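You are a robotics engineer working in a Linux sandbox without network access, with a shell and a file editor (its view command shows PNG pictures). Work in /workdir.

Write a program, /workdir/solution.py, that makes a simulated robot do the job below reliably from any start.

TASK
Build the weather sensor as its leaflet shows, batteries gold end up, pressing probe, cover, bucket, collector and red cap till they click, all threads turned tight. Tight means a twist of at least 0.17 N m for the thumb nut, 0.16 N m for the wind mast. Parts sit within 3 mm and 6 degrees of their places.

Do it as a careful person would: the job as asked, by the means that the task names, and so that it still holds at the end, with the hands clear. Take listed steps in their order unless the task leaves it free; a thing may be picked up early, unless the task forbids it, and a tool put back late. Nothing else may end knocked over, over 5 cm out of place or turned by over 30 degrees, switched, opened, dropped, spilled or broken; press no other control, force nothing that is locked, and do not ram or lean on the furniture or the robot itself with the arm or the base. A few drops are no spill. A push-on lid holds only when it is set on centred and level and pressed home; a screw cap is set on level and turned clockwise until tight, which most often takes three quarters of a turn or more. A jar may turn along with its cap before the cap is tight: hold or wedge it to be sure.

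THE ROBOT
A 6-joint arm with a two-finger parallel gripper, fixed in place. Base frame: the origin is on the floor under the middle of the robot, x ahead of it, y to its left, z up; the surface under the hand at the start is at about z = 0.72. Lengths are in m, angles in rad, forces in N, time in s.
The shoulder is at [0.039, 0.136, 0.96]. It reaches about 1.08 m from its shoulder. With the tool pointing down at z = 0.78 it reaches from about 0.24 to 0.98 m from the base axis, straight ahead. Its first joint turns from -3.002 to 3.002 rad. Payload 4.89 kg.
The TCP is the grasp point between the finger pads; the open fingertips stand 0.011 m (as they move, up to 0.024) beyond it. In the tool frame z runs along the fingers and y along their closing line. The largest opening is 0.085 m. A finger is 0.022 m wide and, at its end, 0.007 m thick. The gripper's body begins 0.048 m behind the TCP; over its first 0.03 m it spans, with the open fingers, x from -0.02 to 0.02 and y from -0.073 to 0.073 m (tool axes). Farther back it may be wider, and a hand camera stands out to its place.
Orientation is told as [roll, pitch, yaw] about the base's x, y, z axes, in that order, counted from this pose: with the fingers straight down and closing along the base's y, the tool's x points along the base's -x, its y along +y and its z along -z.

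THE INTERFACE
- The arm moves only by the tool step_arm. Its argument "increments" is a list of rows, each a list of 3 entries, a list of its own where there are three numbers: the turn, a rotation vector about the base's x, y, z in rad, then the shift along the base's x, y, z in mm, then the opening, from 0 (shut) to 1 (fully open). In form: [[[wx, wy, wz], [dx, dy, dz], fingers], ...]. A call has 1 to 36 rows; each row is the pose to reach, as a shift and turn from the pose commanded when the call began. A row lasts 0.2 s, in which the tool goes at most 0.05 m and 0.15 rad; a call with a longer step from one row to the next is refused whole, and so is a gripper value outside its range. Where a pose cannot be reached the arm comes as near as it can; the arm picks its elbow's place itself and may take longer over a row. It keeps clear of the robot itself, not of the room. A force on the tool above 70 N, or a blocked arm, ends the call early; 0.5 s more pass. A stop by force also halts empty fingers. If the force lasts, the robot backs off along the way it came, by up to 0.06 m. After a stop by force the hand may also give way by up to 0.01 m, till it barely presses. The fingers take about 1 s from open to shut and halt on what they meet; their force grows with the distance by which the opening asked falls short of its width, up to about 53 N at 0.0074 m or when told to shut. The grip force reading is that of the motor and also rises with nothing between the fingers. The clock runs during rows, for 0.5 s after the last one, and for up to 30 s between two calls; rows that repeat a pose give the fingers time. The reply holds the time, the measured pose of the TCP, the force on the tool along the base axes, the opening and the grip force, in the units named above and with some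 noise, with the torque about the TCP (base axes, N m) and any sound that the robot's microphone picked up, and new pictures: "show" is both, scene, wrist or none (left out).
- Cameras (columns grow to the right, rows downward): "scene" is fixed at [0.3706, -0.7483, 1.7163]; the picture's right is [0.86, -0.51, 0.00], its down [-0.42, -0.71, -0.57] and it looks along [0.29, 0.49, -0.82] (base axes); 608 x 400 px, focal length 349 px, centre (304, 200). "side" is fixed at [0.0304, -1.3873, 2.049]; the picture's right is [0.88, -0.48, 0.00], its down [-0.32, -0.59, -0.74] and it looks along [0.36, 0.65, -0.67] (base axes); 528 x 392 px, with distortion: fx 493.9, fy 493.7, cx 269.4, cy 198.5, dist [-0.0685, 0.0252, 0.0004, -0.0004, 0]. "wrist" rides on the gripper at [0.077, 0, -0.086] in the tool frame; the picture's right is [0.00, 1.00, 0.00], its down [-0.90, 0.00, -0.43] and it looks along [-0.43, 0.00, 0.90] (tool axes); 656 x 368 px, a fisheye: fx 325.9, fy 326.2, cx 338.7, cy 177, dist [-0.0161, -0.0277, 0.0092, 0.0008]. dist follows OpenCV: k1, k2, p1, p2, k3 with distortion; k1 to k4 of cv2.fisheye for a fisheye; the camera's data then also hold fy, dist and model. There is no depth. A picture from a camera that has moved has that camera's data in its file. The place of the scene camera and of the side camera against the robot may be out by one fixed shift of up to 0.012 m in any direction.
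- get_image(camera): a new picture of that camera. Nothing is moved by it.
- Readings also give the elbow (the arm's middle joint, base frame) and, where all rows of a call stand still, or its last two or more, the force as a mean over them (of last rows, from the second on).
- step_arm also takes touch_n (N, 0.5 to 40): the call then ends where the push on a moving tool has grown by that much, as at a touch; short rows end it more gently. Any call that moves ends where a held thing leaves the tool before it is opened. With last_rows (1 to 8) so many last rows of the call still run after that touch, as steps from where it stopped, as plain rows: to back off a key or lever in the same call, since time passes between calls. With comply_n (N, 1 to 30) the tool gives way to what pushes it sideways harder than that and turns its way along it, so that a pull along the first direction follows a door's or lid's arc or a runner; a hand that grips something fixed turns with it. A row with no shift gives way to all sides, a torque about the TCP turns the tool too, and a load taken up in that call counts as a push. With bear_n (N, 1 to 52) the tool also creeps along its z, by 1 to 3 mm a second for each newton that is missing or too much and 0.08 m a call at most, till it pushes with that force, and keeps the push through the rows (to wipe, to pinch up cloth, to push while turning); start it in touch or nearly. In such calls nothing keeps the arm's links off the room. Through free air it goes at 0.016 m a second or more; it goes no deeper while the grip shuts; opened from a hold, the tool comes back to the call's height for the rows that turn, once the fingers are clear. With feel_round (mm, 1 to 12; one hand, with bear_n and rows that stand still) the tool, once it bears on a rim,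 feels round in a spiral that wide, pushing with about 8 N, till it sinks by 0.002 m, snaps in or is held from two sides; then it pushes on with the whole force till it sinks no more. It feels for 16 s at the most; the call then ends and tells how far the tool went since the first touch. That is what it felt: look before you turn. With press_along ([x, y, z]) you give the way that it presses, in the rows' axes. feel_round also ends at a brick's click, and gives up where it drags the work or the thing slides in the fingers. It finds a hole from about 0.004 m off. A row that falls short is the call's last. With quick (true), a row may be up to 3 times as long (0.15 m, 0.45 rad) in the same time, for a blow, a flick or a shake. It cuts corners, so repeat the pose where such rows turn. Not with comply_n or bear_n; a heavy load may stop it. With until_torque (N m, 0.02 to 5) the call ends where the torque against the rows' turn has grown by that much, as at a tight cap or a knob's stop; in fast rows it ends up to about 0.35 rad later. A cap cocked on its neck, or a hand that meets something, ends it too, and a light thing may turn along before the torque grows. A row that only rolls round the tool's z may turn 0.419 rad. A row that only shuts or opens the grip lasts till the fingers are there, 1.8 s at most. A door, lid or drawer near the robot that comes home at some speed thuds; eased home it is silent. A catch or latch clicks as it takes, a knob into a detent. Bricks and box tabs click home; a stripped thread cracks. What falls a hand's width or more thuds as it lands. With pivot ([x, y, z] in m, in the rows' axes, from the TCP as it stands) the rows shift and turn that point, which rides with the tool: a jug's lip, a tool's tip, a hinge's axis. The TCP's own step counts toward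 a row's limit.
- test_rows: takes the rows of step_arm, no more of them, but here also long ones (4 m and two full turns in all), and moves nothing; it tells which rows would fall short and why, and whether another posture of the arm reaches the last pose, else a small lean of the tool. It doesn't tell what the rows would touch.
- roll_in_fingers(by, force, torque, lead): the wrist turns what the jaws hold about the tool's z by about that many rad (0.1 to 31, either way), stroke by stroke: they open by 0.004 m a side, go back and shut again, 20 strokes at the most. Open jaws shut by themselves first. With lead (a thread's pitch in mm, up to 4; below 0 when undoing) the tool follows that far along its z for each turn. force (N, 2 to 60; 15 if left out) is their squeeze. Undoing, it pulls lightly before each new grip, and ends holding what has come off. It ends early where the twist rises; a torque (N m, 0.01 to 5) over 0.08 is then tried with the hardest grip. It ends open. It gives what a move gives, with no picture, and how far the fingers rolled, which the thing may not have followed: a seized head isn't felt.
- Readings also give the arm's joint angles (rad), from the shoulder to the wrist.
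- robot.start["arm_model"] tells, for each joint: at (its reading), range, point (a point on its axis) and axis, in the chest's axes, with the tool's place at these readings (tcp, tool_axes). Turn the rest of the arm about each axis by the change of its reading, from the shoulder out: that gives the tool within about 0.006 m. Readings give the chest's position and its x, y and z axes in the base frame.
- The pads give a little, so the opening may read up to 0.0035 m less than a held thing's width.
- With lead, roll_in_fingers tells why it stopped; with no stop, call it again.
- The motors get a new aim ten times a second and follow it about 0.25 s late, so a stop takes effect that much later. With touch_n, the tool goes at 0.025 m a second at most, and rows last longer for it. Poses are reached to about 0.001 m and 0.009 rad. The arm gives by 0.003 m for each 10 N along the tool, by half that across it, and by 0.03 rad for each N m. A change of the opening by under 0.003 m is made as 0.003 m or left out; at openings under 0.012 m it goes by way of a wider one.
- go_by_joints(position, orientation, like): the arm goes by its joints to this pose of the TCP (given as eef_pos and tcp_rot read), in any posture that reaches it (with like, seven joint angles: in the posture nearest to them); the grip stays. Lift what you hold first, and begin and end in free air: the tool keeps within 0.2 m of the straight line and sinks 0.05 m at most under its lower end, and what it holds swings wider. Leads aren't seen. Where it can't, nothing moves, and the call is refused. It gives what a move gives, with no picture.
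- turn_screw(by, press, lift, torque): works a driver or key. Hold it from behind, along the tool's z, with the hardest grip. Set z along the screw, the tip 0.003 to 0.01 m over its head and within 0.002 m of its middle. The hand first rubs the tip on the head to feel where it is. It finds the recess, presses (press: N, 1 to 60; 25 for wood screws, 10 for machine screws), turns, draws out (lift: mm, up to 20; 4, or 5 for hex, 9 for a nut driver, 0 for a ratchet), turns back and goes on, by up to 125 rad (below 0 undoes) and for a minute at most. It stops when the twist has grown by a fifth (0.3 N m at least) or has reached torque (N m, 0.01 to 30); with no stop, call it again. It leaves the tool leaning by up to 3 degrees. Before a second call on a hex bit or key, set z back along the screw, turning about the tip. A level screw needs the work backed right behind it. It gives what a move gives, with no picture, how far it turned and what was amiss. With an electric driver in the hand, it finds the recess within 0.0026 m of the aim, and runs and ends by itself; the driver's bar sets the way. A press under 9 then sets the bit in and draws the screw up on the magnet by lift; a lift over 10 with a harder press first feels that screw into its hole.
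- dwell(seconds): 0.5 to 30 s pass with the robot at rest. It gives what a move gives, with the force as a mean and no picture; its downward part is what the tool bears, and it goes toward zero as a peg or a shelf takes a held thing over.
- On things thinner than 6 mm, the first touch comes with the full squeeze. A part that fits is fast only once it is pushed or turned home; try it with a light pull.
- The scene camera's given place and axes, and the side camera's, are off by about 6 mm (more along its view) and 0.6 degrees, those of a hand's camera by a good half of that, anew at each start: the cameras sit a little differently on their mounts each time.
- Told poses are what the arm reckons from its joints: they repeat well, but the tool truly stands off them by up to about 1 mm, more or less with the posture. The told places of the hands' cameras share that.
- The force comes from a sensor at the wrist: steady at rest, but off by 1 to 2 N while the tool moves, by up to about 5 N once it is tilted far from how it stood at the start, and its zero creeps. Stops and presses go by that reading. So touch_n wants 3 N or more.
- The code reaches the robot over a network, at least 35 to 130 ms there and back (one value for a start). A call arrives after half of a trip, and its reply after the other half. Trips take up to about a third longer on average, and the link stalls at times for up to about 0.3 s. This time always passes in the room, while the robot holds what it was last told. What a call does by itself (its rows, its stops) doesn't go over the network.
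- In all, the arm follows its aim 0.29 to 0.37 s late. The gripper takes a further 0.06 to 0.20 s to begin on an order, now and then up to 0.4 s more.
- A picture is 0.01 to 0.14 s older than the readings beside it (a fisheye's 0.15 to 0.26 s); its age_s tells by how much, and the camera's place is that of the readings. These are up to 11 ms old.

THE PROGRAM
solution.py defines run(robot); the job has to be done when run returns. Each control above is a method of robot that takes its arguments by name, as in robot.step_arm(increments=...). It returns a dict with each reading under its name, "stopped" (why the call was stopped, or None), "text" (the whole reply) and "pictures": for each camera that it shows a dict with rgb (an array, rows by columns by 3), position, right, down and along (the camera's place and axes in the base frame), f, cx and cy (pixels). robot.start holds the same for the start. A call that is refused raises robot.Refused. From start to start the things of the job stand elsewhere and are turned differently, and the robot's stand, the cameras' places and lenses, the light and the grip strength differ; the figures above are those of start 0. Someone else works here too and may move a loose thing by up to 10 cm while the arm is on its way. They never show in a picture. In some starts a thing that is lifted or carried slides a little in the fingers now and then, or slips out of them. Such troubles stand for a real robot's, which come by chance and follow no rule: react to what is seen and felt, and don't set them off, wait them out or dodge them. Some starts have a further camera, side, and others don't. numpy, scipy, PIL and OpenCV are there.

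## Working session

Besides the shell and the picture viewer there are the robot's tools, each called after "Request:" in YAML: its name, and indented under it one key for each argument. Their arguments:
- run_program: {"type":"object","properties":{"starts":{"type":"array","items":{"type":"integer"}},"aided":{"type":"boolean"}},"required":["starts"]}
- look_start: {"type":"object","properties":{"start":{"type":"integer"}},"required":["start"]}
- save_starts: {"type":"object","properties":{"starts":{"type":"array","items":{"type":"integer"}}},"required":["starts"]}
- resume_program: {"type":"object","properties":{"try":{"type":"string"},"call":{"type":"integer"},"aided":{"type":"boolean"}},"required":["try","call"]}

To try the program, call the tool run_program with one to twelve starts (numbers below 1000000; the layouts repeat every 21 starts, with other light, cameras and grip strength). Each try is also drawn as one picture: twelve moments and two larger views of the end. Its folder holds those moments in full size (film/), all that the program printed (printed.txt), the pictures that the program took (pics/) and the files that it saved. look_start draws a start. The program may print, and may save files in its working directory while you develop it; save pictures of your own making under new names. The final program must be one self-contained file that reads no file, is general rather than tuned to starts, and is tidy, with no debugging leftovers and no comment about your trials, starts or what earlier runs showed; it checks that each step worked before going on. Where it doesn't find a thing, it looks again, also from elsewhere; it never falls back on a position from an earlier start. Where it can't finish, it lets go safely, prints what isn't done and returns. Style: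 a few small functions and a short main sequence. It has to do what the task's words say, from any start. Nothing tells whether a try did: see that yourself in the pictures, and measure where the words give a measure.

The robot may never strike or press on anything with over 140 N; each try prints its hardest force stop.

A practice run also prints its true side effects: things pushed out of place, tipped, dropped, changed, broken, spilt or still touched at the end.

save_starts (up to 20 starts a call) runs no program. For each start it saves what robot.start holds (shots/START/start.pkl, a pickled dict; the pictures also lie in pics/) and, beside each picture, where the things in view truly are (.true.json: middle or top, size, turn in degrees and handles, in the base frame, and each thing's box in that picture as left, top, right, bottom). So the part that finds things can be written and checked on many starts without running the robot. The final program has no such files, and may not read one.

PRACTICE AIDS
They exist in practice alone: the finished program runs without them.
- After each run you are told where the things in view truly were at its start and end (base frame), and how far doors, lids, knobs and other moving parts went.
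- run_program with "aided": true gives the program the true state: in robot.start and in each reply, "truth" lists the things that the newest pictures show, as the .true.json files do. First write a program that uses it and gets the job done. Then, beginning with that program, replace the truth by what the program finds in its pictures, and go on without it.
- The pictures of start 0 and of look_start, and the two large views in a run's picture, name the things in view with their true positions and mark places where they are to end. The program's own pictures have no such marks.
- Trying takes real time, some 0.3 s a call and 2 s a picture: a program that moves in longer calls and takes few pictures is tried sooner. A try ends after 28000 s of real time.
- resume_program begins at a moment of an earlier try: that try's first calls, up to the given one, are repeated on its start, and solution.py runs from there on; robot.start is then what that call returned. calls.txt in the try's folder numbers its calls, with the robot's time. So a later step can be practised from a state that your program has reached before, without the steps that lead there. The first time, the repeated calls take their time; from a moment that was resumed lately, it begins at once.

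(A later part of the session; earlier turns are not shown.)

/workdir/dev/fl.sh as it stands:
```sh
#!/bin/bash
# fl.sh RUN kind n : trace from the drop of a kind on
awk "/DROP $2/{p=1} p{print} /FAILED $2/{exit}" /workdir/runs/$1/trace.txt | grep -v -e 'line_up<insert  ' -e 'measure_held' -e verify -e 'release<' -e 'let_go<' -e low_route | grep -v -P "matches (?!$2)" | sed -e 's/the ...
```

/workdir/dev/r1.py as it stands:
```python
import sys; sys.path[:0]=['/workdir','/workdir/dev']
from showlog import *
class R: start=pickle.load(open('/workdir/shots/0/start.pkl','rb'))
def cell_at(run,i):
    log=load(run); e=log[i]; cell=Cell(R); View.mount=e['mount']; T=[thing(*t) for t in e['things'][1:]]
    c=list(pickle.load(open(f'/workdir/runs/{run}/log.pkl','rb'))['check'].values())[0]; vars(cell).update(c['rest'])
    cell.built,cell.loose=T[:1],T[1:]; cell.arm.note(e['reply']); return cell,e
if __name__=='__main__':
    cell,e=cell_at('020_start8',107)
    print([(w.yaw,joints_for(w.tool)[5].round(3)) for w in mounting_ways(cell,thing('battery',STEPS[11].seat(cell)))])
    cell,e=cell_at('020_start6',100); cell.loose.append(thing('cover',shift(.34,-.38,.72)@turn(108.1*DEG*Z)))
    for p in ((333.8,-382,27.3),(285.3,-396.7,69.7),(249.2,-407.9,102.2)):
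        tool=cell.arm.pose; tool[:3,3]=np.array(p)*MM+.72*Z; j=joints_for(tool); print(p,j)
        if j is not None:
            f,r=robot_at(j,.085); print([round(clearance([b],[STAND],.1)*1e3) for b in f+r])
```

```bash
cd /workdir; cat src/a_geometry.py src/c_arm.py src/d_camera.py
```

```text
"""Builds the weather sensor of the leaflet.

Every thing is modelled as a few convex pieces. The models serve to find the things in the wrist
camera's pictures, to measure their poses from their outlines, and to keep the arm clear of them.
"""
from contextlib import suppress
from functools import cache, cached_property, partial
from itertools import groupby, islice, product
from typing import NamedTuple

import cv2
import numpy as np
from scipy.ndimage import gaussian_filter
from scipy.sparse.csgraph import dijkstra
from scipy.spatial import ConvexHull
from scipy.spatial.transform import Rotation

MM, DEG = 1e-3, np.pi / 180
X, Y, Z = np.eye(3)


class Trouble(Exception):
    """A step that did not work out."""


# ---------------------------------------------------------------- poses (4 x 4 matrices, metres)

def shift(*offset):
    pose = np.eye(4)
    pose[:3, 3] = np.ravel(offset)
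    return pose


def turn(rotvec):
    pose = np.eye(4)
    pose[:3, :3] = cv2.Rodrigues(np.asarray(rotvec, float))[0]
    return pose


def inverse(pose):
    return np.linalg.inv(pose)


def carry(pose, points):
    return points @ pose[:3, :3].T + pose[:3, 3]


def nudge(pose, step):
    """The pose shifted by step[:3] and turned about its own origin by step[3:], in base axes."""
    moved = turn(step[3:]) @ pose
    moved[:3, 3] = pose[:3, 3] + step[:3]
    return moved


def gap(start, end):
    """The step that nudges start to end."""
    rotvec = Rotation.from_matrix(end[:3, :3] @ start[:3, :3].T).as_rotvec()
    return np.r_[end[:3, 3] - start[:3, 3], rotvec]


def length(vectors):
    return np.linalg.norm(vectors, axis=-1)


def unit(vectors):
    return vectors / (length(vectors)[..., None] + 1e-12)


def angle_between(a, b):
    return np.arccos(np.clip(a @ b, -1, 1))


def plumb(axis):
    """The least turn that makes a direction point up."""
    return turn(unit(np.cross(axis, Z) + 1e-9 * X) * angle_between(axis, Z))


def depth_within(corners, spots):
    """How far spots of the plane lie within the convex hull of some corners (below 0: outside)."""
    hull = cv2.convexHull(np.float32(corners))
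    return np.array([cv2.pointPolygonTest(hull, spot, True) for spot in spots.tolist()])


def raised(pose, height):
    return shift(0, 0, height) @ pose


def backed(tool, distance):
    return tool @ shift(0, 0, -distance)


# ---------------------------------------------------------------- solids

class Piece:
    """A convex solid of one colour, given by its corners in mm."""

    def __init__(self, colour, *corners):
        self.colour = colour
        self.points = np.vstack(corners) * MM
        hull = ConvexHull(self.points)
        self.planes, self.volume = np.unique(hull.equations.round(7), axis=0), hull.volume
        self.middle = (self.points.min(0) + self.points.max(0)) / 2
        self.radius = length(self.points - self.middle).max()

    def entry(self, origin, rays):
        """How far each ray goes till it enters the piece (inf where it misses)."""
        depth = np.full(len(rays), np.inf)
        to = self.middle - origin
        near = np.flatnonzero(to @ to - np.maximum(rays @ to, 0) ** 2 < self.radius ** 2)
        if len(near):
            slope = rays[near] @ self.planes[:, :3].T + 1e-12
            cross = -(self.planes @ np.r_[origin, 1]) / slope
            enter = np.where(slope < 0, cross, 0).max(1)
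            leave = np.where(slope > 0, cross, np.inf).min(1)
            depth[near] = np.where(enter < leave, enter, np.inf)
        return depth


class Body:
    """A shape (a list of pieces) at a pose."""

    def __init__(self, kind, pieces, pose):
        self.kind, self.pieces, self.pose = kind, pieces, pose

    def at(self, pose):
        return Body(self.kind, self.pieces, pose)

    @cached_property
    def corners(self):
        return [carry(self.pose, piece.points) for piece in self.pieces]

    @cached_property
    def points(self):
        return np.vstack(self.corners)

    @cached_property
    def middle(self):
        return carry(self.pose, np.mean([piece.middle for piece in self.pieces], axis=0))

    @cached_property
    def core(self):
        """The lowest and highest coordinates of the biggest piece that has a colour of its own."""
        return self.bounds[np.argmax([piece.volume * (piece.colour != 'mixed') for piece in self.pieces])]

    @property
    def upright(self):
        return self.pose[2, 2] > 0.998

    @cached_property
    def solids(self):
        back = inverse(self.pose)
        return [(corners, piece.planes @ back) for corners, piece in zip(self.corners, self.pieces)]

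    @cached_property
    def bounds(self):
        return np.array([(corners.min(0), corners.max(0)) for corners in self.corners])


def first_hit(origin, rays, bodies):
    """For each ray the number of the first piece on its way, among all pieces (-1 for none), and its distance."""
    depth, number, count = np.full(len(rays), np.inf), np.full(len(rays), -1), 0
    for body in bodies:
        start, along = carry(inverse(body.pose), origin), rays @ body.pose[:3, :3]
        for piece in body.pieces:
            entry = piece.entry(start, along)
            closer = entry < depth
            depth[closer], number[closer] = entry[closer], count
            count += 1
    return number, depth


def clearance(these, those, enough=0.02):
    """A lower bound of the distance between two groups of bodies, up to what is enough."""
    def beyond(a, b):
        return ((a[0] @ b[1][:, :3].T).min(0) + b[1][:, 3]).max()

    a, b = (np.vstack([body.bounds for body in group]) for group in (these, those))
    apart = np.maximum(a[:, None, 0] - b[None, :, 1], b[None, :, 0] - a[:, None, 1]).max(2)
    a, b = ([solid for body in group for solid in body.solids] for group in (these, those))
    return min([enough] + [max(apart[i, j], beyond(a[i], b[j]), beyond(b[j], a[i]))
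                           for i, j in np.argwhere(apart < enough)])


# ---------------------------------------------------------------- the arm

SHOULDER = np.array([0.06, 0, 0.96])
UPPER, FORE, SIDE, WRIST, FLANGE = 0.425, 0.392, 0.134, 0.1, 0.242
JOINT_LIMITS = np.array([(-2.65, -1.25, 0.09, 0.85, 0.35, -2.99), (2.65, 1.94, 2.8, 4.25, 2.75, 2.99)])
DOWN = np.diag([-1.0, 1, -1, 1])
FULL_OPENING = 0.0853
HINDRANCES = ('out of reach', 'leant on something')
ROW = np.array([0.045, 0.135])
LINKS = [[Piece('arm', carry(turn(90 * DEG * X), lathe((65, -205), (65, -70), corners=12)),
                lathe((58, 0), (58, 480), at=(0, 138), corners=12))],
         [Piece('arm', lathe((45, -70), (66, -40), (66, 400), (58, 430), (35, 455), (5, 464), at=(0, 8), corners=20)),
          Piece('arm', carry(shift(0, 0, 392) @ turn(-90 * DEG * X), lathe((52, 0), (52, 134), corners=12)))],
         [Piece('arm', carry(shift(0, 134, 0) @ turn(90 * DEG * Y), lathe((52, -60), (52, 100), corners=12)))]]


def frames(joints):
    """The poses of upper arm, forearm, wrist and tool."""
    upper = shift(SHOULDER) @ turn(joints[0] * Z) @ turn(joints[1] * Y)
    fore = upper @ shift(0, 0, UPPER) @ turn(joints[2] * Y)
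    wrist = fore @ shift(0, 0, FORE) @ turn(-joints[3] * Y)
    flange = wrist @ shift(WRIST, SIDE, 0) @ turn((np.pi / 2 - joints[4]) * X) @ turn(-joints[5] * Z)
    return upper, fore, wrist, flange @ DOWN @ shift(0, 0, FLANGE)


def joints_for(tool, spare=0.0):
    """The joint angles that put the tool at a pose with the elbow up and some rad to spare, or None."""
    x, y, z = backed(tool, FLANGE)[:3, 3] - SHOULDER
    if np.hypot(x, y) < 1.5 * SIDE:
        return None
    swing = np.arctan2(y, x) - np.arcsin(SIDE / np.hypot(x, y))
    r = turn(-swing * Z) @ tool @ DOWN
    pitch, lean, roll = np.arctan2(r[0, 2], r[2, 2]), np.arccos(np.clip(-r[1, 2], -1, 1)), np.arctan2(r[1, 0], r[1, 1])
    out, up = np.sqrt(x * x + y * y - SIDE ** 2) - WRIST * np.cos(pitch), z + WRIST * np.sin(pitch)
    elbow = np.arccos(np.clip((out ** 2 + up ** 2 - UPPER ** 2 - FORE ** 2) / (2 * UPPER * FORE), -1, 1))
    lift = np.arctan2(out, up) - np.arctan2(FORE * np.sin(elbow), UPPER + FORE * np.cos(elbow))
    joints = np.array([swing, lift, elbow, lift + elbow - pitch, lean, -roll])
    return joints if np.all((JOINT_LIMITS[0] + spare < joints) & (joints < JOINT_LIMITS[1] - spare)) else None


def sweep(start, end):
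    """Joint angles from start to end, so close together that each makes one row."""
    count = 1
    while True:
        way = np.linspace(start, end, count + 1)
        tools = [frames(joints)[3] for joints in way]
        longest = max((length(gap(a, b).reshape(2, 3)) / ROW).max() for a, b in zip(tools, tools[1:]))
        if longest <= 1:
            return list(way[1:])
        count = int(count * longest) + 1


def paced(poses, pace):
    """Poses along a chain of poses, so far apart that each makes a row of pace metres at most."""
    steps = [gap(a, b) for a, b in zip(poses, poses[1:])]
    rows = np.r_[0, np.cumsum([(length(step.reshape(2, 3)) / (pace, ROW[1])).max() + 1e-6 for step in steps])]
    places = np.interp(np.linspace(0, rows[-1], int(rows[-1]) + 2)[1:-1], rows, range(len(poses)))
    return [nudge(poses[int(place)], steps[int(place)] * (place % 1)) for place in places] + [poses[-1]]


class Arm:
    """Moves the robot and keeps track of the pose that it was last told."""

    def __init__(self, robot):
        self.robot, self.reading = robot, robot.start
        self.aim, self.asked, self.clicked = self.pose, FULL_OPENING, False

    @property
    def pose(self):
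        pose = shift(self.reading['eef_pos'])
        pose[:3, :3] = Rotation.from_euler('xyz', self.reading['tcp_rot']).as_matrix()
        return pose @ DOWN

    @property
    def joints(self):
        return np.delete(self.reading['joint angles'], 2)

    @property
    def width(self):
        return self.reading['opening']

    def note(self, reading):
        """Takes in the reply to a call that leaves the aim where the tool is."""
        self.reading = reading
        self.aim = self.pose
        return reading['text']

    def follow(self, poses, width=None, **options):
        """Runs through the poses, a row each. Returns why it stopped early, or None."""
        self.asked = self.asked if width is None else width
        fingers = float(np.clip(self.asked / FULL_OPENING, 0, 1))
        while poses:
            steps = [gap(self.aim, pose) for pose in poses[:36]]
            count = next((i for i, step in enumerate(steps) if length(step[3:]) > 2.9), len(steps))
            rows = [[step[3:].tolist(), (step[:3] / MM).tolist(), fingers] for step in steps[:count]]
            self.reading = self.robot.step_arm(increments=rows, **options)
            self.aim, poses = poses[count - 1], poses[count:]
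            text = self.reading['text']
            self.clicked |= 'snap' in text
            stop = self.reading['stopped'] or next((words for words in HINDRANCES if words in text), None)
            if stop:
                self.note(self.reading)
                return stop
        if length(gap(self.aim, self.pose)[:3]) > 2.5 * MM and length(self.reading['wrist_force']) < 4:
            self.note(self.reading)
        return None

    def line(self, goal, pace=ROW[0], **options):
        return self.follow(paced([self.aim, goal], pace), **options)

    def grip(self, width):
        return self.follow([self.aim] * 2, width)


# ---------------------------------------------------------------- measuring by outlines

PALETTE = dict(wood=(128, 90, 56), white=(200, 192, 177), grey=(100, 100, 97), black=(37, 35, 32),
               green=(42, 72, 36), yellow=(190, 150, 42), red=(130, 42, 30), blue=(48, 92, 135),
               navy=(41, 45, 64), hole=(20, 18, 16), mixed=(140, 114, 84), shade=(58, 42, 28),
               bronze=(96, 78, 50), gold=(185, 155, 80))
CONTRAST = np.array([[0.2, 0.2, 0.2], [0.7, -0.7, 0], [0, 0.7, -0.7]], np.float32)
ON_TABLE = np.array([20 * MM, 20 * MM, 0, 0, 0, 20 * DEG])
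PROPPED = np.array([10 * MM] * 3 + [15 * DEG] * 3)
CAUGHT = np.array([2 * MM, 2 * MM, 6 * MM, 3 * DEG, 3 * DEG, 10 * DEG])
IN_FINGERS = np.array([3 * MM, 1 * MM, 2 * MM, 0.3 * DEG, 4 * DEG, 4 * DEG])
MOUNTING = np.array([3 * MM] * 3 + [0.4 * DEG] * 3)


def camera_pose(picture):
    pose = shift(picture['position'])
    pose[:3, :3] = Rotation.from_matrix(np.c_[picture['right'], picture['down'], picture['along']]).as_matrix()
    return pose


class View:
    """A picture of the wrist camera, with the hand that hides a part of it."""

    mount = None  # The camera's pose in the tool frame, the same for all views.

    def __init__(self, reading, tool):
        self.picture = picture = reading['pictures']['wrist']
        self.focal, self.centre = np.array([picture['f'], picture['fy']]), np.array([picture['cx'], picture['cy']])
        self.tool = tool
        self.hand = hand(tool, reading['opening'], IN_SIGHT)
        self.contrast = picture['rgb'].astype(np.float32) @ CONTRAST.T

    @property
    def pose(self):
        return self.tool @ View.mount

    def bend(self, angle):
        return np.polyval([*self.picture['dist'][::-1], 1], angle * angle)

    def pixels(self, points, pose=None):
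        local = carry(inverse(self.pose if pose is None else pose), points)
        off_axis = np.hypot(local[..., 0], local[..., 1]) + 1e-12
        angle = np.minimum(np.arctan2(off_axis, local[..., 2]), 1.4)
        return local[..., :2] * (angle * self.bend(angle) / off_axis)[..., None] * self.focal + self.centre

    def rays(self, pixels):
        flat = (pixels - self.centre) / self.focal
        angle = length(flat)
        for _ in range(5):
            angle = length(flat) / self.bend(angle)
        return np.c_[unit(flat) * np.sin(angle)[:, None], np.cos(angle)] @ self.pose[:3, :3].T

    def shows(self, pixels):
        size = np.array(self.contrast.shape[1::-1])
        return np.all((pixels > 4) & (pixels < size - 5), -1) & (length((pixels - self.centre) / self.focal) < 0.9)

    def pieces_at(self, pixels, bodies):
        """The number, the colour and the distance of the piece that each pixel should show."""
        bodies = [*bodies, self.hand]
        number, depth = first_hit(self.pose[:3, 3], self.rays(pixels), bodies)
        return number, np.array([piece.colour for body in bodies for piece in body.pieces] + ['wood'])[number], depth

    def patch(self, body):
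        """Pixels spread over the box around a body, and how many of the picture's each stands for."""
        spots = self.pixels(body.points)
        stride = 1 + int(np.ptp(spots, axis=0).max() / 40)
        (left, top), (right, bottom) = np.int32([spots.min(0), spots.max(0) + 1])
        pixels = np.mgrid[left:right:stride, top:bottom:stride].reshape(2, -1).T
        return pixels[self.shows(pixels)], stride ** 2


def silhouette(view, corners):
    """Points on the outline of a convex piece, their pixels, and the outward normals there."""
    sight = corners - view.pose[:3, 3]
    along = unit(sight.mean(0))
    across = unit(np.cross(along, [0.3, 0.5, 0.8]))
    flat = sight @ np.c_[across, np.cross(along, across)] / (sight @ along)[:, None]
    ring = cv2.convexHull((1000 * flat).astype(np.float32), returnPoints=False).ravel()
    ring = np.r_[ring, ring[0]]
    walked = np.r_[0, np.cumsum(length(np.diff(unit(sight[ring]), axis=0)))] * view.focal[0]
    stops = np.arange(1.0, walked[-1], 2.5)
    points, ahead = (np.transpose([np.interp(stops + extra, walked, axis) for axis in corners[ring].T])
                     for extra in (0, 0.01))
    pixels = view.pixels(points)
    return points, pixels, unit(view.pixels(ahead) - pixels)[:, ::-1] * (1, -1)


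def outline(view, body, others):
    """The visible outline of a body: points, pixels, normals and the step in colour across it."""
    parts = [silhouette(view, corners) for corners in body.corners]
    own = np.concatenate([np.full(len(part[0]), number) for number, part in enumerate(parts)])
    points, pixels, normals = (np.vstack(column) for column in zip(*parts))
    (number, inside, _), (_, outside, _), (_, beyond, _) = (
        view.pieces_at(pixels + out * normals, [body, *others]) for out in (-0.4, 0.4, 2.5))
    keep = ((number == own) & (inside != outside) & (outside == beyond) & (inside != 'mixed')
            & (outside != 'hand') & view.shows(pixels))
    step = np.array([np.subtract(PALETTE[a], PALETTE[b]) for a, b in zip(inside[keep], outside[keep])])
    return points[keep], pixels[keep], normals[keep], unit(step.reshape(-1, 3) @ CONTRAST.T)


def edge_offsets(view, pixels, normals, steps, reach):
    """How far along each normal the picture has its edge (nan where it has none)."""
    way = np.arange(-reach - 2, reach + 2.01, 0.5)
    at = (pixels[:, None] + way[:, None] * normals[:, None]).astype(np.float32)
    profile = np.einsum('nsc,nc->ns', cv2.remap(view.contrast, at, None, cv2.INTER_LINEAR), steps)
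    drop, way = profile[:, :-5] + profile[:, 1:-4] - profile[:, 4:-1] - profile[:, 5:], way[:-5] + 1.25
    best = np.argmax((drop * np.exp(-0.5 * (way / reach) ** 2))[:, 1:-1], 1) + 1
    before, peak, after = (drop[np.arange(len(best)), best + k] for k in (-1, 0, 1))
    offset = way[best] + 0.25 * (after - before) / np.maximum(2 * peak - before - after, 1e-6)
    return np.where(peak >= np.maximum(np.maximum(before, after), 8), offset, np.nan)


def fit(body, views, others, play=ON_TABLE, frame=None, reaches=(10, 7, 4, 2, 2), mounting=0 * MOUNTING):
    """Moves a body till its outline lies on the pictures' edges; returns it and the share that does.

    play is how far it may be off along and about the axes of frame; mounting the same for the camera.
    """
    frame = shift(body.middle) if frame is None else frame
    spread, first, mount = np.r_[play, mounting], body.pose, View.mount
    free, state = np.flatnonzero(spread), np.zeros(12)

    def placed(state):
        steps = (state * spread).reshape(2, 6)
        return frame @ nudge(np.eye(4), steps[0]) @ inverse(frame) @ first, mount @ nudge(np.eye(4), steps[1])

    def misses(state):
        pose, camera = placed(state)
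        return np.concatenate([np.sum((view.pixels(carry(pose, points), view.tool @ camera) - edges) * normals, 1)
                               for view, points, edges, normals in found])

    for reach in reaches:
        found = []
        for view in views:
            points, pixels, normals, steps = outline(view, body, others)
            if len(points):
                edges = pixels + edge_offsets(view, pixels, normals, steps, reach)[:, None] * normals
                found.append((view, carry(inverse(placed(state)[0]), points), edges, normals))
        if not found:
            return body, 0.0
        miss = misses(state)
        seen = np.isfinite(miss)
        slopes = np.array([(misses(state + 1e-3 * np.eye(12)[i]) - miss)[seen] / 1e-3 for i in free])
        change = np.zeros(len(free))
        for _ in range(8):
            weights = 1 / (1 + ((miss[seen] + change @ slopes) / (0.25 * reach)) ** 2) ** 2
            change = -np.linalg.solve((slopes * weights) @ slopes.T + np.eye(len(free)),
                                      (slopes * weights) @ miss[seen] + state[free])
        state[free] += change
        pose, View.mount = placed(state)
        spin = 0 if body.kind in PERIODS else gap(pose, first)[3:] @ pose[:3, 2]
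        body = body.at(pose @ turn(spin * Z))
    return body, np.sum(abs(misses(state)) < 1) / (len(miss) + 10)
```

```bash
cd /workdir; for a in "50 vane" "55 vane" "61 vane"; do set -- $a; echo "=== $a"; dev/fl.sh 023_start$1 $2 22; done
```

```text
=== 50 vane
 DROP vane 27/33 at [105.0, 50.0, 183.0]
  #811 travel<insert  t=2335 (642.3,214.6,204.0) F=[-0.1, -0.2, -1.2] w=30.0 g=0 heard: thud
!! vane: test drop
  fit find_bracket bracket q=0.83 moved [-0.0, 0.0, 0.0, 0.0, 0.0, -0.0] pic 339 mount [ 78.5  -0.9 -92.9]
  matches vane [('', 1.08, 695, 237, 1)]
   hollow 0.27
   hollow 0.5
   hollow 0.27
   hollow 0.5
  inspected cover [594.0, 42.0, 737.0] [0.14, -0.99, -0.0] pic 343 []
  matches vane [('', 1.05, 695, 238, 1)]
  inspected vane [695.0, 238.0, 735.0] [0.0, 0.0, 1.0] pic 347 [('nd vane', 1, 180)]
== 4 vane at call 866 real 3949s cpu 942s rss 479
 pick vane r=0.678 up=1 lean=15 open=42 hold=21.8
  fit approach vane q=0.51 moved [0.1, -0.4, 0.0, 0.0, 0.0, 0.0] pic 348
  #869 seize<pick  t=2497 (701.0,246.6,64.5) F=[0.1, 0.5, -0.2] w=41.3 g=0
  #870 seize<pick {'touch_n': 5} t=2499 (696.5,242.0,40.6) F=[0.1, 0.5, 0.0] w=41.3 g=0
  #871 seize<pick  t=2501 (696.5,242.1,40.9) F=[0.1, 0.7, 0.9] w=22.1 g=54
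  fit seize vane q=0.54 moved [0.1, -0.2, 0.0, 0.0, -0.0, -0.1] pic 349
  #873 pick<relocate  t=2503 (700.1,246.1,61.9) F=[-0.2, 0.3, -0.7] w=22.1 g=54
  set_down vane (798.1,182.3,-0.2) [-50.6, 0.0, 0.0]
 DROP vane 3/5 at [193.0, 127.0, 31.0]
=== 55 vane
 DROP vane 21/22 at [60.0, -13.0, 287.0]
  #627 travel<insert  t=1627 (691.5,-108.1,308.1) F=[0.0, -0.5, 0.0] w=30.0 g=0 heard: thud
!! vane: test drop
  fit find_bracket bracket q=0.76 moved [0.0, 0.1, 0.0, 0.0, 0.0, 0.0] pic 257 mount [ 74.   -0.7 -78.8]
  matches vane [('', 1.06, 618, -131, 0)]
  matches vane [('', 0.82, 619, -131, 0), ('', -0.24, 621, -259, 0), ('', -0.36, 645, -256, 0), ('', -0.52, 635, -3, 1), ('', -0.57, 526, -200, 0), ('', -1.16, 650, -131,
  propped vane 0.06 (619.5,-158.5,26.2) [96.8, 3.8, 180.0] pic 261
  inspected vane [619.0, -131.0, 731.0] [-1.0, 0.07, 0.0] pic 261 [('nd vane', 2, 90)]
== 4 vane at call 673 real 3321s cpu 832s rss 480
  matches vane [('', 0.84, 620, -131, 0), ('', -0.24, 623, -259, 0), ('', -0.39, 651, -256, 0), ('', -0.49, 632, -8, 1), ('', -0.57, 528, -199, 0), ('', -1.17, 650, -134,
  propped vane -0.0 (623.6,-160.2,28.5) [91.9, 1.0, -163.1] pic 265
  inspected vane [619.0, -131.0, 731.0] [-1.0, 0.07, 0.0] pic 265 [('nd vane', 2, 90)]
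 clearing None
!! vane: the vane cannot be taken
  fit find_bracket bracket q=0.76 moved [0.1, 0.0, 0.0, 0.0, 0.0, -0.0] pic 281 mount [ 74.   -0.7 -78.8]
  matches vane [('', 0.98, 619, -131, 0)]
== 4 vane at call 715 real 3499s cpu 924s rss 480
  matches vane [('', 0.8, 620, -131, 0), ('', -0.14, 620, -258, 0), ('', -0.41, 651, -257, 0), ('', -0.49, 635, -3, 1), ('', -0.56, 530, -199, 0), ('', -1.18, 650, -131, 
  propped vane 0.02 (624.3,-161.6,30.2) [87.0, 0.9, -147.5] pic 285
  inspected vane [619.0, -131.0, 731.0] [-1.0, 0.06, 0.0] pic 285 [('nd vane', 2, 90)]
 clearing None
!! vane: the vane cannot be taken
=== 61 vane
 DROP vane 17/23 at [105.0, -50.0, 182.0]
  #737 travel<insert  t=2341 (570.5,143.1,202.4) F=[-0.1, 1.4, -1.4] w=30.0 g=0 heard: thud
!! vane: test drop
  fit find_bracket bracket q=0.73 moved [0.1, 0.1, 0.0, 0.0, 0.0, 0.1] pic 322 mount [ 75.6   3.3 -86.2]
  matches vane [('', 1.16, 551, 112, 0)]
  matches vane [('', 0.56, 551, 113, 0)]
  propped vane -1.11 (569.2,81.0,-3.1) [121.5, -14.9, -19.7] pic 326
  inspected vane [551.0, 113.0, 731.0] [-0.88, -0.48, 0.0] pic 326 [('nd vane', 5, 90)]
== 4 vane at call 783 real 4047s cpu 1138s rss 477
  matches vane [('', 0.41, 552, 113, 0)]
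  propped vane -0.16 (574.5,72.4,2.2) [121.2, -6.3, -22.0] pic 330
  inspected vane [550.0, 112.0, 731.0] [-0.88, -0.48, 0.0] pic 330 [('nd vane', 5, 90)]
 clearing None
!! vane: the vane cannot be taken
  fit find_bracket bracket q=0.74 moved [0.0, 0.0, 0.0, 0.0, 0.0, 0.0] pic 346 mount [ 75.6   3.3 -86.2]
  matches vane [('', 1.22, 551, 112, 0)]
== 4 vane at call 825 real 4189s cpu 1202s rss 477
  matches vane [('', 0.89, 551, 113, 0)]
  propped vane -0.19 (575.2,70.5,3.5) [122.2, -4.4, -21.3] pic 350
  inspected vane [551.0, 113.0, 731.0] [-0.88, -0.48, 0.0] pic 350 [('nd vane', 5, 90)]
 clearing None
!! vane: the vane cannot be taken
```

```bash
cd /workdir; cat dev/i1.py; cat dev/p4.py; cat dev/p5.py; cat dev/spy.py | head -120; cat build.sh
```

```text
"""offline inspect: RUN kind[,kind] [pic,pic]"""
from r1 import *
import re,time
run=sys.argv[1]; kinds=sys.argv[2].split(','); log=load(run)
c=list(pickle.load(open(f'/workdir/runs/{run}/log.pkl','rb'))['check'].values())[0]
lines=[(m[1],int(m[3]),m[2],m[4]) for m in re.finditer(r'inspected (\w+) (.*) pic (\d+) (.*)',open(f'/workdir/runs/{run}/trace.txt').read()) if m[1] in kinds]
if len(sys.argv)>3: lines=[(kinds[0],int(i),'','') for i in sys.argv[3].split(',')]
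out={}
for kind,i,old,true in lines:
    e=log[i]; cell=Cell(R); View.mount=e['mount']; vars(cell).update(c['rest']); T=[thing(*t) for t in e['things'][1:]]
    cell.built,cell.loose=T[:1],T[1:]
    V=[viz.mkview(L,log[j]['reply']) for j in range(i-3,i+1)]
    def meet(V):
        P=[np.eye(3)-np.outer(v.tool[:3,2],v.tool[:3,2]) for v in V]; x=np.linalg.lstsq(sum(P),sum(p@v.tool[:3,3] for p,v in zip(P,V)),rcond=None)[0]
        return x,max(length(p@(x-v.tool[:3,3])) for p,v in zip(P,V))
    while len(V)>2 and meet(V)[1]>.006: V=V[1:]
    at=meet(V)[0]; near=[b for b in cell.loose if length(b.middle-at)<(.045 if kind=="collector" else .008) and (b.kind==kind or {b.kind,kind}=={'plate','roof'})]
    if near and near[0].kind!=kind: cell.replace(near[0]); near=[]
    part=near[0] if near else laid(thing(kind),at[:2],cell.level)
    L.close_views=lambda *a:V; marks=[]; em=end_mark
    L.end_mark=lambda *a:(marks.append(round(float(em(*a)),2)),marks[-1])[1]
    t=time.time()
    try: r=inspect(cell,part); new=f'{(r.middle*1e3).round().astype(int).tolist()} {r.pose[:3,2].round(2).tolist()}'; out[i]=(cell,r)
    except Trouble as x: new=str(x)
    print(run[-2:],kind,i,old.replace('.0,',','),true,'->',new,marks if kind in END_MARKS else '',f'{time.time()-t:.0f}s',flush=True)
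for i,(cell,r) in out.items(): pickle.dump(([(b.kind,b.pose) for b in cell.things[1:] if b is not r],(r.kind,r.pose),c['rest']),open(f'/workdir/v/insp_{run[-2:]}_{i}.pkl','wb'))
"""plans for saved inspections"""
from r1 import *
import time
def plans(tag,cell,part):
    step=next(s for s in STEPS if s.kind==part.kind); ways=mounting_ways(cell,thing(part.kind,step.seat(cell))); out=[]; t=time.time()
    tilt=lambda b:round(angle_between(b.pose[:3,2],Z)/DEG)
    for _ in range(6):
        if any(mounting_grasps(cell,part,cell.others(part),ways)): out.append('MOUNT'); break
        if plan:=regrasp_plan(cell,part,partial(is_handy,cell,cell.others(part),ways)):
            g,p=plan; new=at_rest(cell,p) if tilt(p)>78 or is_flat(cell,p) else laid(p.at(plumb(p.pose[:3,2])@p.pose),p.middle[:2],cell.level)
            out.append(f'regrasp h{g.hold.height} lean{angle_between(-g.tool[:3,2],Z)/DEG:.0f} {tilt(part)}->{tilt(p)}')
        elif plan:=drag_plan(cell,part,cell.others(part)): new=at_rest(cell,part.at(plan[1]@part.pose)); out.append('drag')
        elif plan:=clearing_plan(cell,part): cell.replace(plan[0],plan[2]); out.append('clear '+plan[0].kind); continue
        else: out.append('STUCK'); break
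        cell.replace(part,new); part=new
    print(tag,part.kind,out,f'{time.time()-t:.0f}s',flush=True)
for a in sys.argv[1:]:
    T,p,rest=pickle.load(open(f'/workdir/v/insp_{a.split("@")[0]}.pkl','rb')); cell=Cell(R); vars(cell).update(rest); cell.barred=[]
    T=[thing(*t) for t in T]; part=thing(*p)
    if '@' in a: part=laid(thing(part.kind,turn(int(a.split('@')[1])*DEG*X)),part.middle[:2],cell.level)
    cell.built,cell.loose=T[:1],T[1:]+[part]; plans(a,cell,part)
from r1 import *
import time
from collections import Counter
for a in sys.argv[1:]:
    T,p,rest=pickle.load(open(f'/workdir/v/insp_{a}.pkl','rb')); cell=Cell(R); vars(cell).update(rest); cell.barred=[]
    T=[thing(*t) for t in T]; part=thing(*p); cell.built,cell.loose=T[:1],T[1:]+[part]; O=cell.others(part)
    key=lambda g:(g.hold.height,round(angle_between(-g.tool[:3,2],part.pose[:3,2])/DEG/5)*5)
    P=list(pinches(cell,part,180)); print(a,part.kind,'pinches',sorted(Counter(map(key,P)).items()))
    print(' fingers clear',sorted(Counter(key(g) for g in P if clearance([hand(g.tool,snug(g),slice(2))],[part])>-.0035).items()))
    G=list(grasps(cell,part,O)); print(' grasps',sorted(Counter(map(key,G)).items()))
    print(' rests',sorted(Counter((key(g),round(angle_between(r.pose[:3,2],Z)/DEG)) for g in G for r in rests_from(part,g)).items()))


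# ======== development only
import pickle, resource, time, sys, base64, zlib, warnings, builtins, traceback
warnings.filterwarnings('ignore','Gimbal')
LOG=[]; TRUE=[None]; CALLS=[0]; CELLS=[None]; CHECK={}; TRACE=[]; NOTES=[]
STD={'t','eef_pos','tcp_rot','wrist_force','mean force','wrist_torque','opening','grip_force','joint angles','elbow',"joints allow a turn about the tool's z of",'chest position','chest axes','truth'}
def trace(*a): TRACE.append(' '.join(map(str,a)))
def print(*a):
    t=' '.join(map(str,a)); trace('!!',t); NOTES.append(f'#{CALLS[0]} '+t.replace('stopped in row','row').replace('the held thing left the tool; the commanded pose is now the measured one','SLIP')[:55])
def show(pose): return f"({pose[0,3]*1e3:.1f},{pose[1,3]*1e3:.1f},{pose[2,3]*1e3-720:.1f}) {np.round(Rotation.from_matrix(pose[:3,:3]).as_euler('ZYX',degrees=True),1).tolist()}"
def mmdeg(g): return np.round(g*[1e3,1e3,1e3,1/DEG,1/DEG,1/DEG],1).tolist()
def caller():
    f=sys._getframe(2); names=[]
    while f and len(names)<2:
        if f.f_code.co_name not in('close_in','follow','line','grip','call','run_through','wrapped','<module>','<genexpr>','<listcomp>'): names.append(f.f_code.co_name)
        f=f.f_back
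    return '<'.join(names)
class Spy:
    def __init__(s,robot): s.robot=robot; s.start=robot.start; s.Refused=robot.Refused
    def __getattr__(s,name):
        def call(**k):
            who=caller(); cell=CELLS[0]
            try: l=getattr(s.robot,name)(**k)
            except s.Refused as e: trace('REFUSED',who,e); raise
            CALLS[0]+=1
            if 'eef_pos' in l:
                extra=[x.replace('the force on the tool changed by as much as was asked','TOUCH').split('; the commanded pose')[0][:300] for x in l['text'].split('\n') if x and x.split(':')[0] not in STD and 'so far' not in x]
                opts={a:b for a,b in k.items() if a not in('increments','show')}
                if extra or opts or who.split('<')[0] not in('look','travel'):
                    p=l['eef_pos']; trace(f"  #{CALLS[0]} {who} {opts or ''} t={l['t']:.0f} ({p[0]*1e3:.1f},{p[1]*1e3:.1f},{p[2]*1e3-720:.1f}) F={np.round(l['wrist_force'],1).tolist()} Tz={l['wrist_torque'][2]} w={l['opening']*1e3:.1f} g={l['grip_force']:.0f}",*extra)
            if l.get('truth') and cell and cell.held and l.get('pictures'):
                tool=Arm(type('R',(),dict(start=l))).pose; P=carry(tool@cell.held.pose,np.array([(0,0,0),(0,0,SHAPES[cell.held.kind][0].points[:,2].max())])); own=thing(cell.held.kind).points; c=carry(tool@cell.held.pose,(own.min(0)+own.max(0))/2)
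                t=min(l['truth'] if isinstance(l['truth'],list) else l['truth']['things'],key=lambda t:length(np.array(t['centre'])-c))
                if length(np.array(t['centre'])-c)<.03: trace('   truth',t['name'][:12],'in tool',((np.array(t['centre'])-c)@tool[:3,:3]*1e3).round(1).tolist(),'tilt',t.get('tilt'))
            if l.get('pictures') and cell:
                TRUE[0]=l.get('truth')
                r=dict(l); r['pictures']={n:{**p,'rgb':cv2.imencode('.png',p['rgb'])[1]} for n,p in l['pictures'].items()}
                LOG.append(0)
                with open('views.pkl','ab') as f: pickle.dump(dict(call=CALLS[0],tag=who,reply=r,mount=View.mount,things=[(b.kind,b.pose) for b in cell.things],held=cell.held and (cell.held.kind,cell.held.pose)),f)
            return l
        return call
_fit=fit
def fit(body,views,others,*a,**k):
    new,q=_fit(body,views,others,*a,**k); who=sys._getframe(1).f_code.co_name
    if who!='settle':
        g=gap(body.pose,new.pose)
        if who=='seize': a=(0,views[0].tool)
        if len(a)>1 and a[1] is not None: g=(g.reshape(2,3)@a[1][:3,:3]).ravel()
        trace(f'  fit {who} {body.kind} q={q:.2f} moved {mmdeg(g)} pic {len(LOG)-1}'+(f' mount {(View.mount[:3,3]*1e3).round(1)}' if 'mounting' in k else ''))
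    return new,q
def true_near(b):
    T=TRUE[0] and (TRUE[0] if isinstance(TRUE[0],list) else TRUE[0]['things']); c=(b.points.min(0)+b.points.max(0))/2
    return [(t['name'][-7:],round(length(np.array(t['centre'])-c)*1e3),t.get('tilt')) for t in T or () if length(np.array(t['centre'])-c)<.04 and b.kind in t['name']]
def wrap(name,before=None,after=None,space=None):
    f=getattr(space,name) if space else globals()[name]
    def wrapped(*a,**k):
        if before: before(*a,**k)
        r=f(*a,**k)
        if after: after(r,*a,**k)
        return r
    setattr(space,name,wrapped) if space else globals().__setitem__(name,wrapped)
def checkpoint(cell,tag):
    d={k:v for k,v in vars(cell).items() if k not in('arm','loose','built','held','source','grasp')}; kp=lambda b:b and (b.kind,b.pose)
    CHECK[CALLS[0]]=dict(tag=tag,loose=[kp(b) for b in cell.loose],built=[kp(b) for b in cell.built],mount=View.mount,rest=d,asked=cell.arm.asked)
    trace(f'== {tag} {STEPS[tag].kind if tag!="end" else ""} at call {CALLS[0]} real {time.time()-T0:.0f}s cpu {time.process_time():.0f}s rss {resource.getrusage(0).ru_maxrss>>10}'); dump(False)
def restore(cell):
    c=pickle.loads(zlib.decompress(base64.b64decode(STATE))); CALLS[0]=c['call']
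    cell.loose,cell.built=[[thing(*t) for t in c[k]] for k in('loose','built')]; View.mount=c['mount']; vars(cell).update(c['rest']); cell.arm.asked=c['asked']
    return c['tag']
def dump(full=True):
    open('trace.txt','w').write('\n'.join(TRACE)+'\n')
    pickle.dump(dict(check=CHECK),open('log.pkl','wb'))
wrap('mount',lambda cell,step:checkpoint(cell,STEPS.index(step)))
SEATS=False
wrap('mount',lambda cell,step:SEATS and look_on_seat(cell,step),lambda r,cell,step:SEATS and look_on_seat(cell,step))
wrap('resume',lambda cell,step,part:trace(' resume',step.kind))
wrap('propped',None,lambda r,s,m,a,k:trace('  propped',m.kind,round(r[0],2),r[1] and show(r[1].pose),'pic',len(LOG)-1),Survey)
wrap('seek',lambda cell,kind,spots:trace(' seek',kind),lambda r,cell,kind,spots:trace(' sought',r and show(r.pose)))
wrap('inspect',None,lambda r,cell,part:trace('  inspected',r.kind,(r.middle*1e3).round().tolist(),r.pose[:3,2].round(2).tolist(),'pic',len(LOG)-1,true_near(r)))
wrap('let_go',lambda cell:sys.exc_info()[0] not in(Trouble,None) and trace(traceback.format_exc()))
DROP=0; DROPPED=[]; EACH=1; UPTO=20; RNG=np.random.default_rng(); _run_through=run_through; NOW=[0]
def run_through(cell,poses,**k):
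    """practice of the recovery: the fingers open at a random moment of a carry"""
    if DROP and cell.held and DROPPED.count(NOW[0])<EACH and sys._getframe(1).f_code.co_name=='travel' and len(poses)>3 and RNG.random()<DROP:
        DROPPED.append(NOW[0]); n=min(RNG.integers(1,len(poses)*1.1+1),len(poses)); _run_through(cell,poses[:n])
        trace(f' DROP {cell.held.kind} {n}/{len(poses)} at',(carry(inverse(cell.bracket.pose),cell.held.at(cell.arm.pose@cell.held.pose).middle)*1e3).round().tolist())
        cell.arm.follow([cell.arm.aim]*4,snug(cell.grasp)); cell.arm.line(raised(cell.arm.aim,.03)); raise Trouble('test drop')
    _run_through(cell,poses,**k)
_complete=complete; GROUPS=(0,9,13,16,20); SKIP=[0]; FAILED=[]
def complete(cell,steps):
    NOW[0]=n=20-len(steps)
    if not DROP: return _complete(cell,steps)
    try:
        if UPTO>n>=SKIP[0]: return _complete(cell,steps)
    except Trouble:
        FAILED.append(steps[0].kind); trace(' FAILED',steps[0].kind); SKIP[0]=min(g for g in GROUPS if g>n)
    return thing('cap',shift(0,0,-1))
wrap('matches',None,lambda r,s,m,n,k,*a:trace('  matches',m[0].kind,[(b.kind[0]*(len(m)>1),round(float(q),2),*(b.middle[:2]*1e3).round().astype(int).tolist(),round(b.pose[2,2])) for q,b in r]),Survey)
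wrap('verify',None,lambda r,s,b,k:len(s.views)<6 and sys._getframe(3).f_code.co_name=='inspect' and trace('  verify',b.kind,round(r[0],2),(r[1].middle*1e3).round(),r[1].pose[:3,2].round(2),'pic',len(LOG)-1),Survey)
wrap('end_mark',None,lambda r,v,b,o:b.kind in END_MARKS and trace('   hollow',round(float(r),2)))
wrap('low_route',None,lambda r,cell,g:trace('  low_route',r and (len(r),[round((p[2,3]-.72)*1e3) for p in r[::2]])))
wrap('clearing_plan',None,lambda r,cell,part:trace(' clearing',r and r[0].kind))
wrap('drag',lambda cell,part,tool,move:trace(' drag',part.kind,show(tool),(move[:2,3]*1e3).round()))
wrap('set_down',lambda cell,placed:trace('  set_down',placed.kind,show(placed.pose)))
wrap('look_on_seat',None,lambda r,cell,step:trace('  on_seat',step.kind,round(r[0],2),mmdeg(gap(step.seat(cell),r[1].pose)),'pic',len(LOG)-1))
wrap('seize',lambda cell,part,g:trace(f' pick {part.kind} r={length(part.middle[:2]-SHOULDER[:2]):.3f} up={part.pose[2,2]:.0f} lean={np.arccos(min(1,-g.tool[2,2]))/DEG:.0f} open={g.opening*1e3:.0f} hold={g.hold.width}'))
wrap('slide_home',None,lambda r,cell,step,seat:trace('   foot',r,mmdeg(gap(seat,cell.arm.pose@cell.held.pose))))
_run=run; _Cell=Cell
class Cell(_Cell):
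    def __init__(s,robot): super().__init__(robot); CELLS[0]=s
def resumed(robot):
    cell=Cell(robot); steps=STEPS[restore(cell):LAST]
    while steps: part=complete(cell,STEPS[STEPS.index(steps[0]):]); cell.built.append(part); steps.pop(0)
def run(robot):
    pass
    try: (resumed if STATE else _run)(Spy(robot))
    except Exception as e: trace(traceback.format_exc()); NOTES.append('CRASH '+repr(e)[:100])
    finally:
        checkpoint(CELLS[0],'end'); dump(); builtins.print(f'built {len(CELLS[0].built)-1}/20',*(FAILED if DROP else NOTES[-5:]),sep='; ')
#!/bin/bash
# usage: build.sh out.py [extra files]
out=$1; shift
cat /workdir/src/[a-y]_*.py "$@" > $out
```

```bash
cd /workdir; for a in "44 mast" "47 mast" ; do set -- $a; echo "=== $a"; dev/fl.sh 023_start$1 $2 40; done
```

```text
=== 44 mast
 DROP mast 12/13 at [-318.0, 126.0, 123.0]
!! mast: test drop
  fit find_bracket bracket q=0.87 moved [0.0, 0.1, 0.0, 0.0, 0.0, -0.0] pic 160 mount [ 75.1   2.2 -81.8]
  matches mast [('', 1.5, 768, 109, 1)]
  matches mast [('', 1.55, 768, 109, 1)]
  inspected mast [768.0, 109.0, 825.0] [0.0, 0.0, 1.0] pic 164 []
== 3 mast at call 431 real 2125s cpu 442s rss 500
 pick mast r=0.716 up=1 lean=0 open=20 hold=11.8
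  fit approach mast q=0.77 moved [0.5, 0.2, 0.0, 0.0, 0.0, 0.0] pic 165
  #434 seize<pick  t=1080 (767.9,108.9,190.4) F=[-1.0, -1.1, 1.8] w=19.6 g=0
  #435 seize<pick {'touch_n': 5} t=1082 (768.0,108.8,165.2) F=[-0.9, -1.3, 1.6] w=19.6 g=0
  #436 seize<pick  t=1084 (768.0,108.8,165.1) F=[-0.9, -1.6, 1.8] w=11.6 g=44
  fit seize mast q=0.88 moved [0.4, -0.2, -0.0, -0.0, 0.0, -0.0] pic 166
  #438 pick<fetch  t=1086 (768.2,108.7,187.1) F=[-0.8, -0.8, 1.0] w=11.6 g=44
 DROP mast 17/20 at [36.0, 62.0, 160.0]
!! mast: test drop
  fit find_bracket bracket q=0.88 moved [-0.0, 0.1, 0.0, 0.0, 0.0, 0.0] pic 182 mount [ 75.1   2.2 -81.8]
  matches mast [('', 0.69, 1129, 322, 0), ('', 0.57, 1129, 437, 0), ('', 0.08, 492, -382, 0), ('', 0.0, 1069, 135, 1), ('', -0.08, 813, -217, 1), ('', -0.5, 575, -197, 1)
  matches mast [('', 0.69, 1129, 322, 0), ('', 0.57, 1129, 437, 0), ('', 0.0, 1069, 135, 1), ('', -0.08, 813, -217, 1), ('', -0.3, 504, -348, 1), ('', -0.5, 575, -197, 1)
  matches mast [('', 0.8, 1128, 196, 0), ('', 0.68, 1128, 339, 0), ('', 0.18, 1115, 232, 0), ('', -0.11, 1036, 232, 1), ('', -0.24, 1009, 340, 1), ('', -0.26, 1012, 379, 
  inspected mast [1128.0, 197.0, 733.0] [0.04, 1.0, -0.03] pic 184 []
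== 3 mast at call 479 real 2376s cpu 509s rss 500
  matches mast [('', 0.68, 1128, 61, 0), ('', 0.59, 1127, 187, 0), ('', 0.04, 1063, 187, 1), ('', 0.01, 1063, 85, 1), ('', -0.01, 1063, 112, 1), ('', -0.01, 1063, 139, 1)
  propped mast -0.18 (1134.7,43.4,8.0) [179.1, 76.6, 88.8] pic 186
!! mast: the mast is not where it was
  fit find_bracket bracket q=0.87 moved [0.1, 0.1, 0.0, 0.0, 0.0, 0.0] pic 202 mount [ 75.1   2.2 -81.8]
  matches mast [('', 0.67, 1128, 332, 0), ('', 0.12, 478, -383, 0), ('', -0.03, 1069, 135, 1), ('', -0.06, 812, -217, 1), ('', -0.06, 1069, 208, 1), ('', -0.51, 575, -180
  matches mast [('', 0.67, 1128, 332, 0), ('', -0.03, 1069, 135, 1), ('', -0.06, 812, -217, 1), ('', -0.06, 1069, 208, 1), ('', -0.37, 504, -342, 1), ('', -0.51, 575, -18
  matches mast [('', 0.82, 1128, 207, 0), ('', 0.73, 1128, 325, 0), ('', 0.61, 1128, 442, 0), ('', -0.13, 1034, 249, 1), ('', -0.19, 1008, 353, 1), ('', -0.26, 1012, 388,
  inspected mast [1128.0, 208.0, 733.0] [0.04, 1.0, -0.03] pic 204 []
== 3 mast at call 520 real 2575s cpu 577s rss 500
  matches mast [('', 0.68, 1127, 71, 0), ('', 0.6, 1127, 206, 0), ('', 0.03, 1063, 196, 1), ('', -0.0, 1060, 97, 1), ('', -0.02, 1063, 124, 1), ('', -0.02, 1063, 151, 1)]
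  propped mast -0.18 (1133.9,56.2,8.9) [179.7, -65.7, 90.2] pic 206
!! mast: the mast is not where it was
  fit find_bracket bracket q=0.87 moved [0.1, 0.1, 0.0, 0.0, 0.0, 0.0] pic 224 mount [ 75.1   2.2 -81.8]
  matches mast [('', 0.72, 1129, 317, 0), ('', 0.17, 475, -379, 0), ('', 0.0, 1036, -41, 1), ('', -0.11, 813, -218, 1), ('', -0.19, 1063, 367, 1), ('', -0.58, 1063, 67, 1
  matches mast [('', 0.72, 1129, 317, 0), ('', 0.0, 1036, -41, 1), ('', -0.11, 813, -218, 1), ('', -0.29, 503, -347, 1), ('', -0.4, 532, -339, 1), ('', -0.58, 1063, 67, 1
  matches mast [('', 0.8, 1128, 187, 0), ('', 0.69, 1128, 339, 0), ('', 0.29, 1117, 230, 0), ('', -0.14, 1033, 232, 1), ('', -0.21, 1012, 343, 1), ('', -0.26, 1012, 373, 
  inspected mast [1128.0, 186.0, 733.0] [0.04, 1.0, -0.03] pic 226 []
== 3 mast at call 565 real 2767s cpu 644s rss 500
=== 47 mast
 DROP mast 17/20 at [-275.0, 123.0, 121.0]
!! mast: test drop
  fit find_bracket bracket q=0.83 moved [-0.0, 0.1, 0.0, 0.0, 0.0, 0.0] pic 197 mount [ 78.3  -0.8 -93.7]
  matches mast [('', 1.19, 1123, -411, 0)]
  inspected roof [834.0, -177.0, 728.0] [-0.0, -0.0, 1.0] pic 201 [('ar roof', 1, 0)]
  matches mast [('', 0.89, 1123, -411, 0), ('', -0.01, 1196, -361, 0), ('', -0.14, 1027, -519, 0), ('', -0.24, 1011, -375, 1), ('', -0.27, 1053, -317, 1), ('', -0.32, 994
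  inspected mast [1123.0, -411.0, 733.0] [0.27, 0.96, -0.03] pic 203 []
== 3 mast at call 525 real 2455s cpu 533s rss 476
  matches mast [('', 0.87, 1123, -411, 0), ('', -0.01, 1196, -361, 0), ('', -0.1, 1044, -515, 0), ('', -0.27, 1009, -381, 1), ('', -0.28, 997, -424, 1), ('', -0.28, 1049,
  inspected mast [1123.0, -411.0, 733.0] [0.28, 0.96, -0.03] pic 205 []
 clearing None
!! mast: the mast cannot be taken
  fit find_bracket bracket q=0.81 moved [-0.1, 0.1, 0.0, 0.0, 0.0, 0.0] pic 221 mount [ 78.3  -0.8 -93.7]
  matches mast [('', 1.14, 1123, -412, 0)]
== 3 mast at call 562 real 2653s cpu 588s rss 476
  matches mast [('', 0.88, 1123, -411, 0), ('', 0.02, 1187, -370, 0), ('', -0.13, 1044, -512, 0), ('', -0.27, 1009, -381, 1), ('', -0.32, 997, -428, 1), ('', -0.33, 1048,
  inspected mast [1123.0, -411.0, 733.0] [0.28, 0.96, -0.03] pic 223 []
 clearing None
!! mast: the mast cannot be taken
  fit find_bracket bracket q=0.85 moved [0.0, 0.1, 0.0, 0.0, 0.0, 0.0] pic 241 mount [ 78.3  -0.8 -93.7]
  matches mast [('', 1.12, 1124, -412, 0), ('', 0.08, 228, -797, 1), ('', -0.54, 1058, -375, 1)]
== 3 mast at call 605 real 2827s cpu 643s rss 476
  matches mast [('', 0.81, 1123, -411, 0), ('', -0.1, 1158, -366, 0), ('', -0.11, 1044, -514, 0), ('', -0.23, 1012, -375, 1), ('', -0.28, 1051, -317, 1), ('', -0.3, 994, 
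  inspected mast [1123.0, -412.0, 733.0] [0.28, 0.96, -0.03] pic 243 []
 clearing None
!! mast: the mast cannot be taken
  fit find_bracket bracket q=0.84 moved [0.0, 0.1, 0.0, 0.0, 0.0, -0.0] pic 260 mount [ 78.3  -0.8 -93.7]
  matches mast [('', 1.33, 1124, -413, 0)]
== 3 mast at call 646 real 2983s cpu 699s rss 476
  matches mast [('', 0.83, 1123, -411, 0), ('', 0.03, 1195, -371, 0), ('', -0.03, 1047, -518, 0), ('', -0.27, 1009, -379, 1), ('', -0.31, 1050, -318, 1), ('', -0.31, 992,
  inspected mast [1123.0, -411.0, 733.0] [0.29, 0.96, -0.03] pic 262 []
 clearing None
!! mast: the mast cannot be taken
 FAILED mast
```

```bash
cd /workdir; ./build.sh dev/lib.py; cd dev; (timeout 200 python i1.py 023_start55 vane 261; timeout 200 python i1.py 023_start61 vane 326) 2>&1 | tail -5; timeout 200 python p5.py 55_261 61_326; grep -n 'DROP vane' -A12 ../runs/023_start50/trace.txt | tail -14 | cut -c1-170
```

```text
55 vane 261   -> [619, -131, 731] [-1.0, 0.07, 0.0]  13s
61 vane 326   -> [551, 113, 731] [-0.88, -0.48, 0.0]  11s
55_261 vane pinches [((25, 40), 2), ((25, 45), 2), ((25, 50), 2), ((25, 60), 2), ((25, 75), 2), ((25, 90), 2), ((25, 105), 2), ((25, 120), 2), ((25, 130), 2), ((25, 135), 2), ((25, 140), 2), ((25, 150), 2)]
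 fingers clear [((25, 40), 2), ((25, 45), 2), ((25, 50), 2), ((25, 60), 2), ((25, 75), 2), ((25, 90), 2), ((25, 105), 2), ((25, 120), 2), ((25, 130), 2), ((25, 135), 2)]
 grasps []
 rests []
61_326 vane pinches [((25, 40), 2), ((25, 45), 2), ((25, 50), 2), ((25, 60), 2), ((25, 75), 2), ((25, 90), 2), ((25, 105), 2), ((25, 120), 2), ((25, 130), 2), ((25, 135), 2), ((25, 140), 2), ((25, 150), 2)]
 fingers clear [((25, 40), 2), ((25, 45), 2), ((25, 50), 2), ((25, 60), 2), ((25, 75), 2), ((25, 90), 2), ((25, 105), 2), ((25, 120), 2), ((25, 130), 2), ((25, 135), 2)]
 grasps []
 rests []
--
594: DROP vane 3/5 at [193.0, 127.0, 31.0]
595-!! vane: test drop
596-  #877 let_go<complete  t=2509 (760.3,209.2,87.4) F=[0.2, 0.4, -0.3] Tz=0.0 w=30.0 g=0
597-  #878 let_go<complete  t=2510 (770.7,218.1,135.8) F=[-0.1, 0.2, -0.3] Tz=0.02 w=30.0 g=0
598-  matches bracket [('', 0.94, 480, 305, 1), ('', 0.72, 797, 461, 1), ('', 0.64, 754, 627, 1), ('', 0.57, 740, 416, 1), ('', 0.43, 384, 401, 1), ('', 0.28, 683, 102, 1
599-  fit find_bracket bracket q=0.84 moved [0.1, 0.0, 0.0, 0.0, 0.0, 0.0] pic 365 mount [ 78.5  -0.9 -92.9]
600-  matches leaflet [('', 1.46, 728, 471, 1)]
601-  matches plate [('p', 1.51, 153, 311, 1), ('r', 1.51, 284, 421, 1), ('p', 1.5, 331, 242, 1), ('p', 1.48, 403, 623, 1), ('p', 1.41, 80, 434, 1), ('p', 1.34, 207, 517,
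602-  matches cover [('', 1.37, 594, 42, 0)]
603-  matches rotor [('', 1.26, 682, -33, 1)]
604-  matches vane [('', 1.27, 739, 188, 0)]
605-  matches probe [('', 1.03, 403, 99, 0)]
606-  matches nut [('', 1.4, 555, 426, 1), ('', 1.34, 429, 178, 1)]
```

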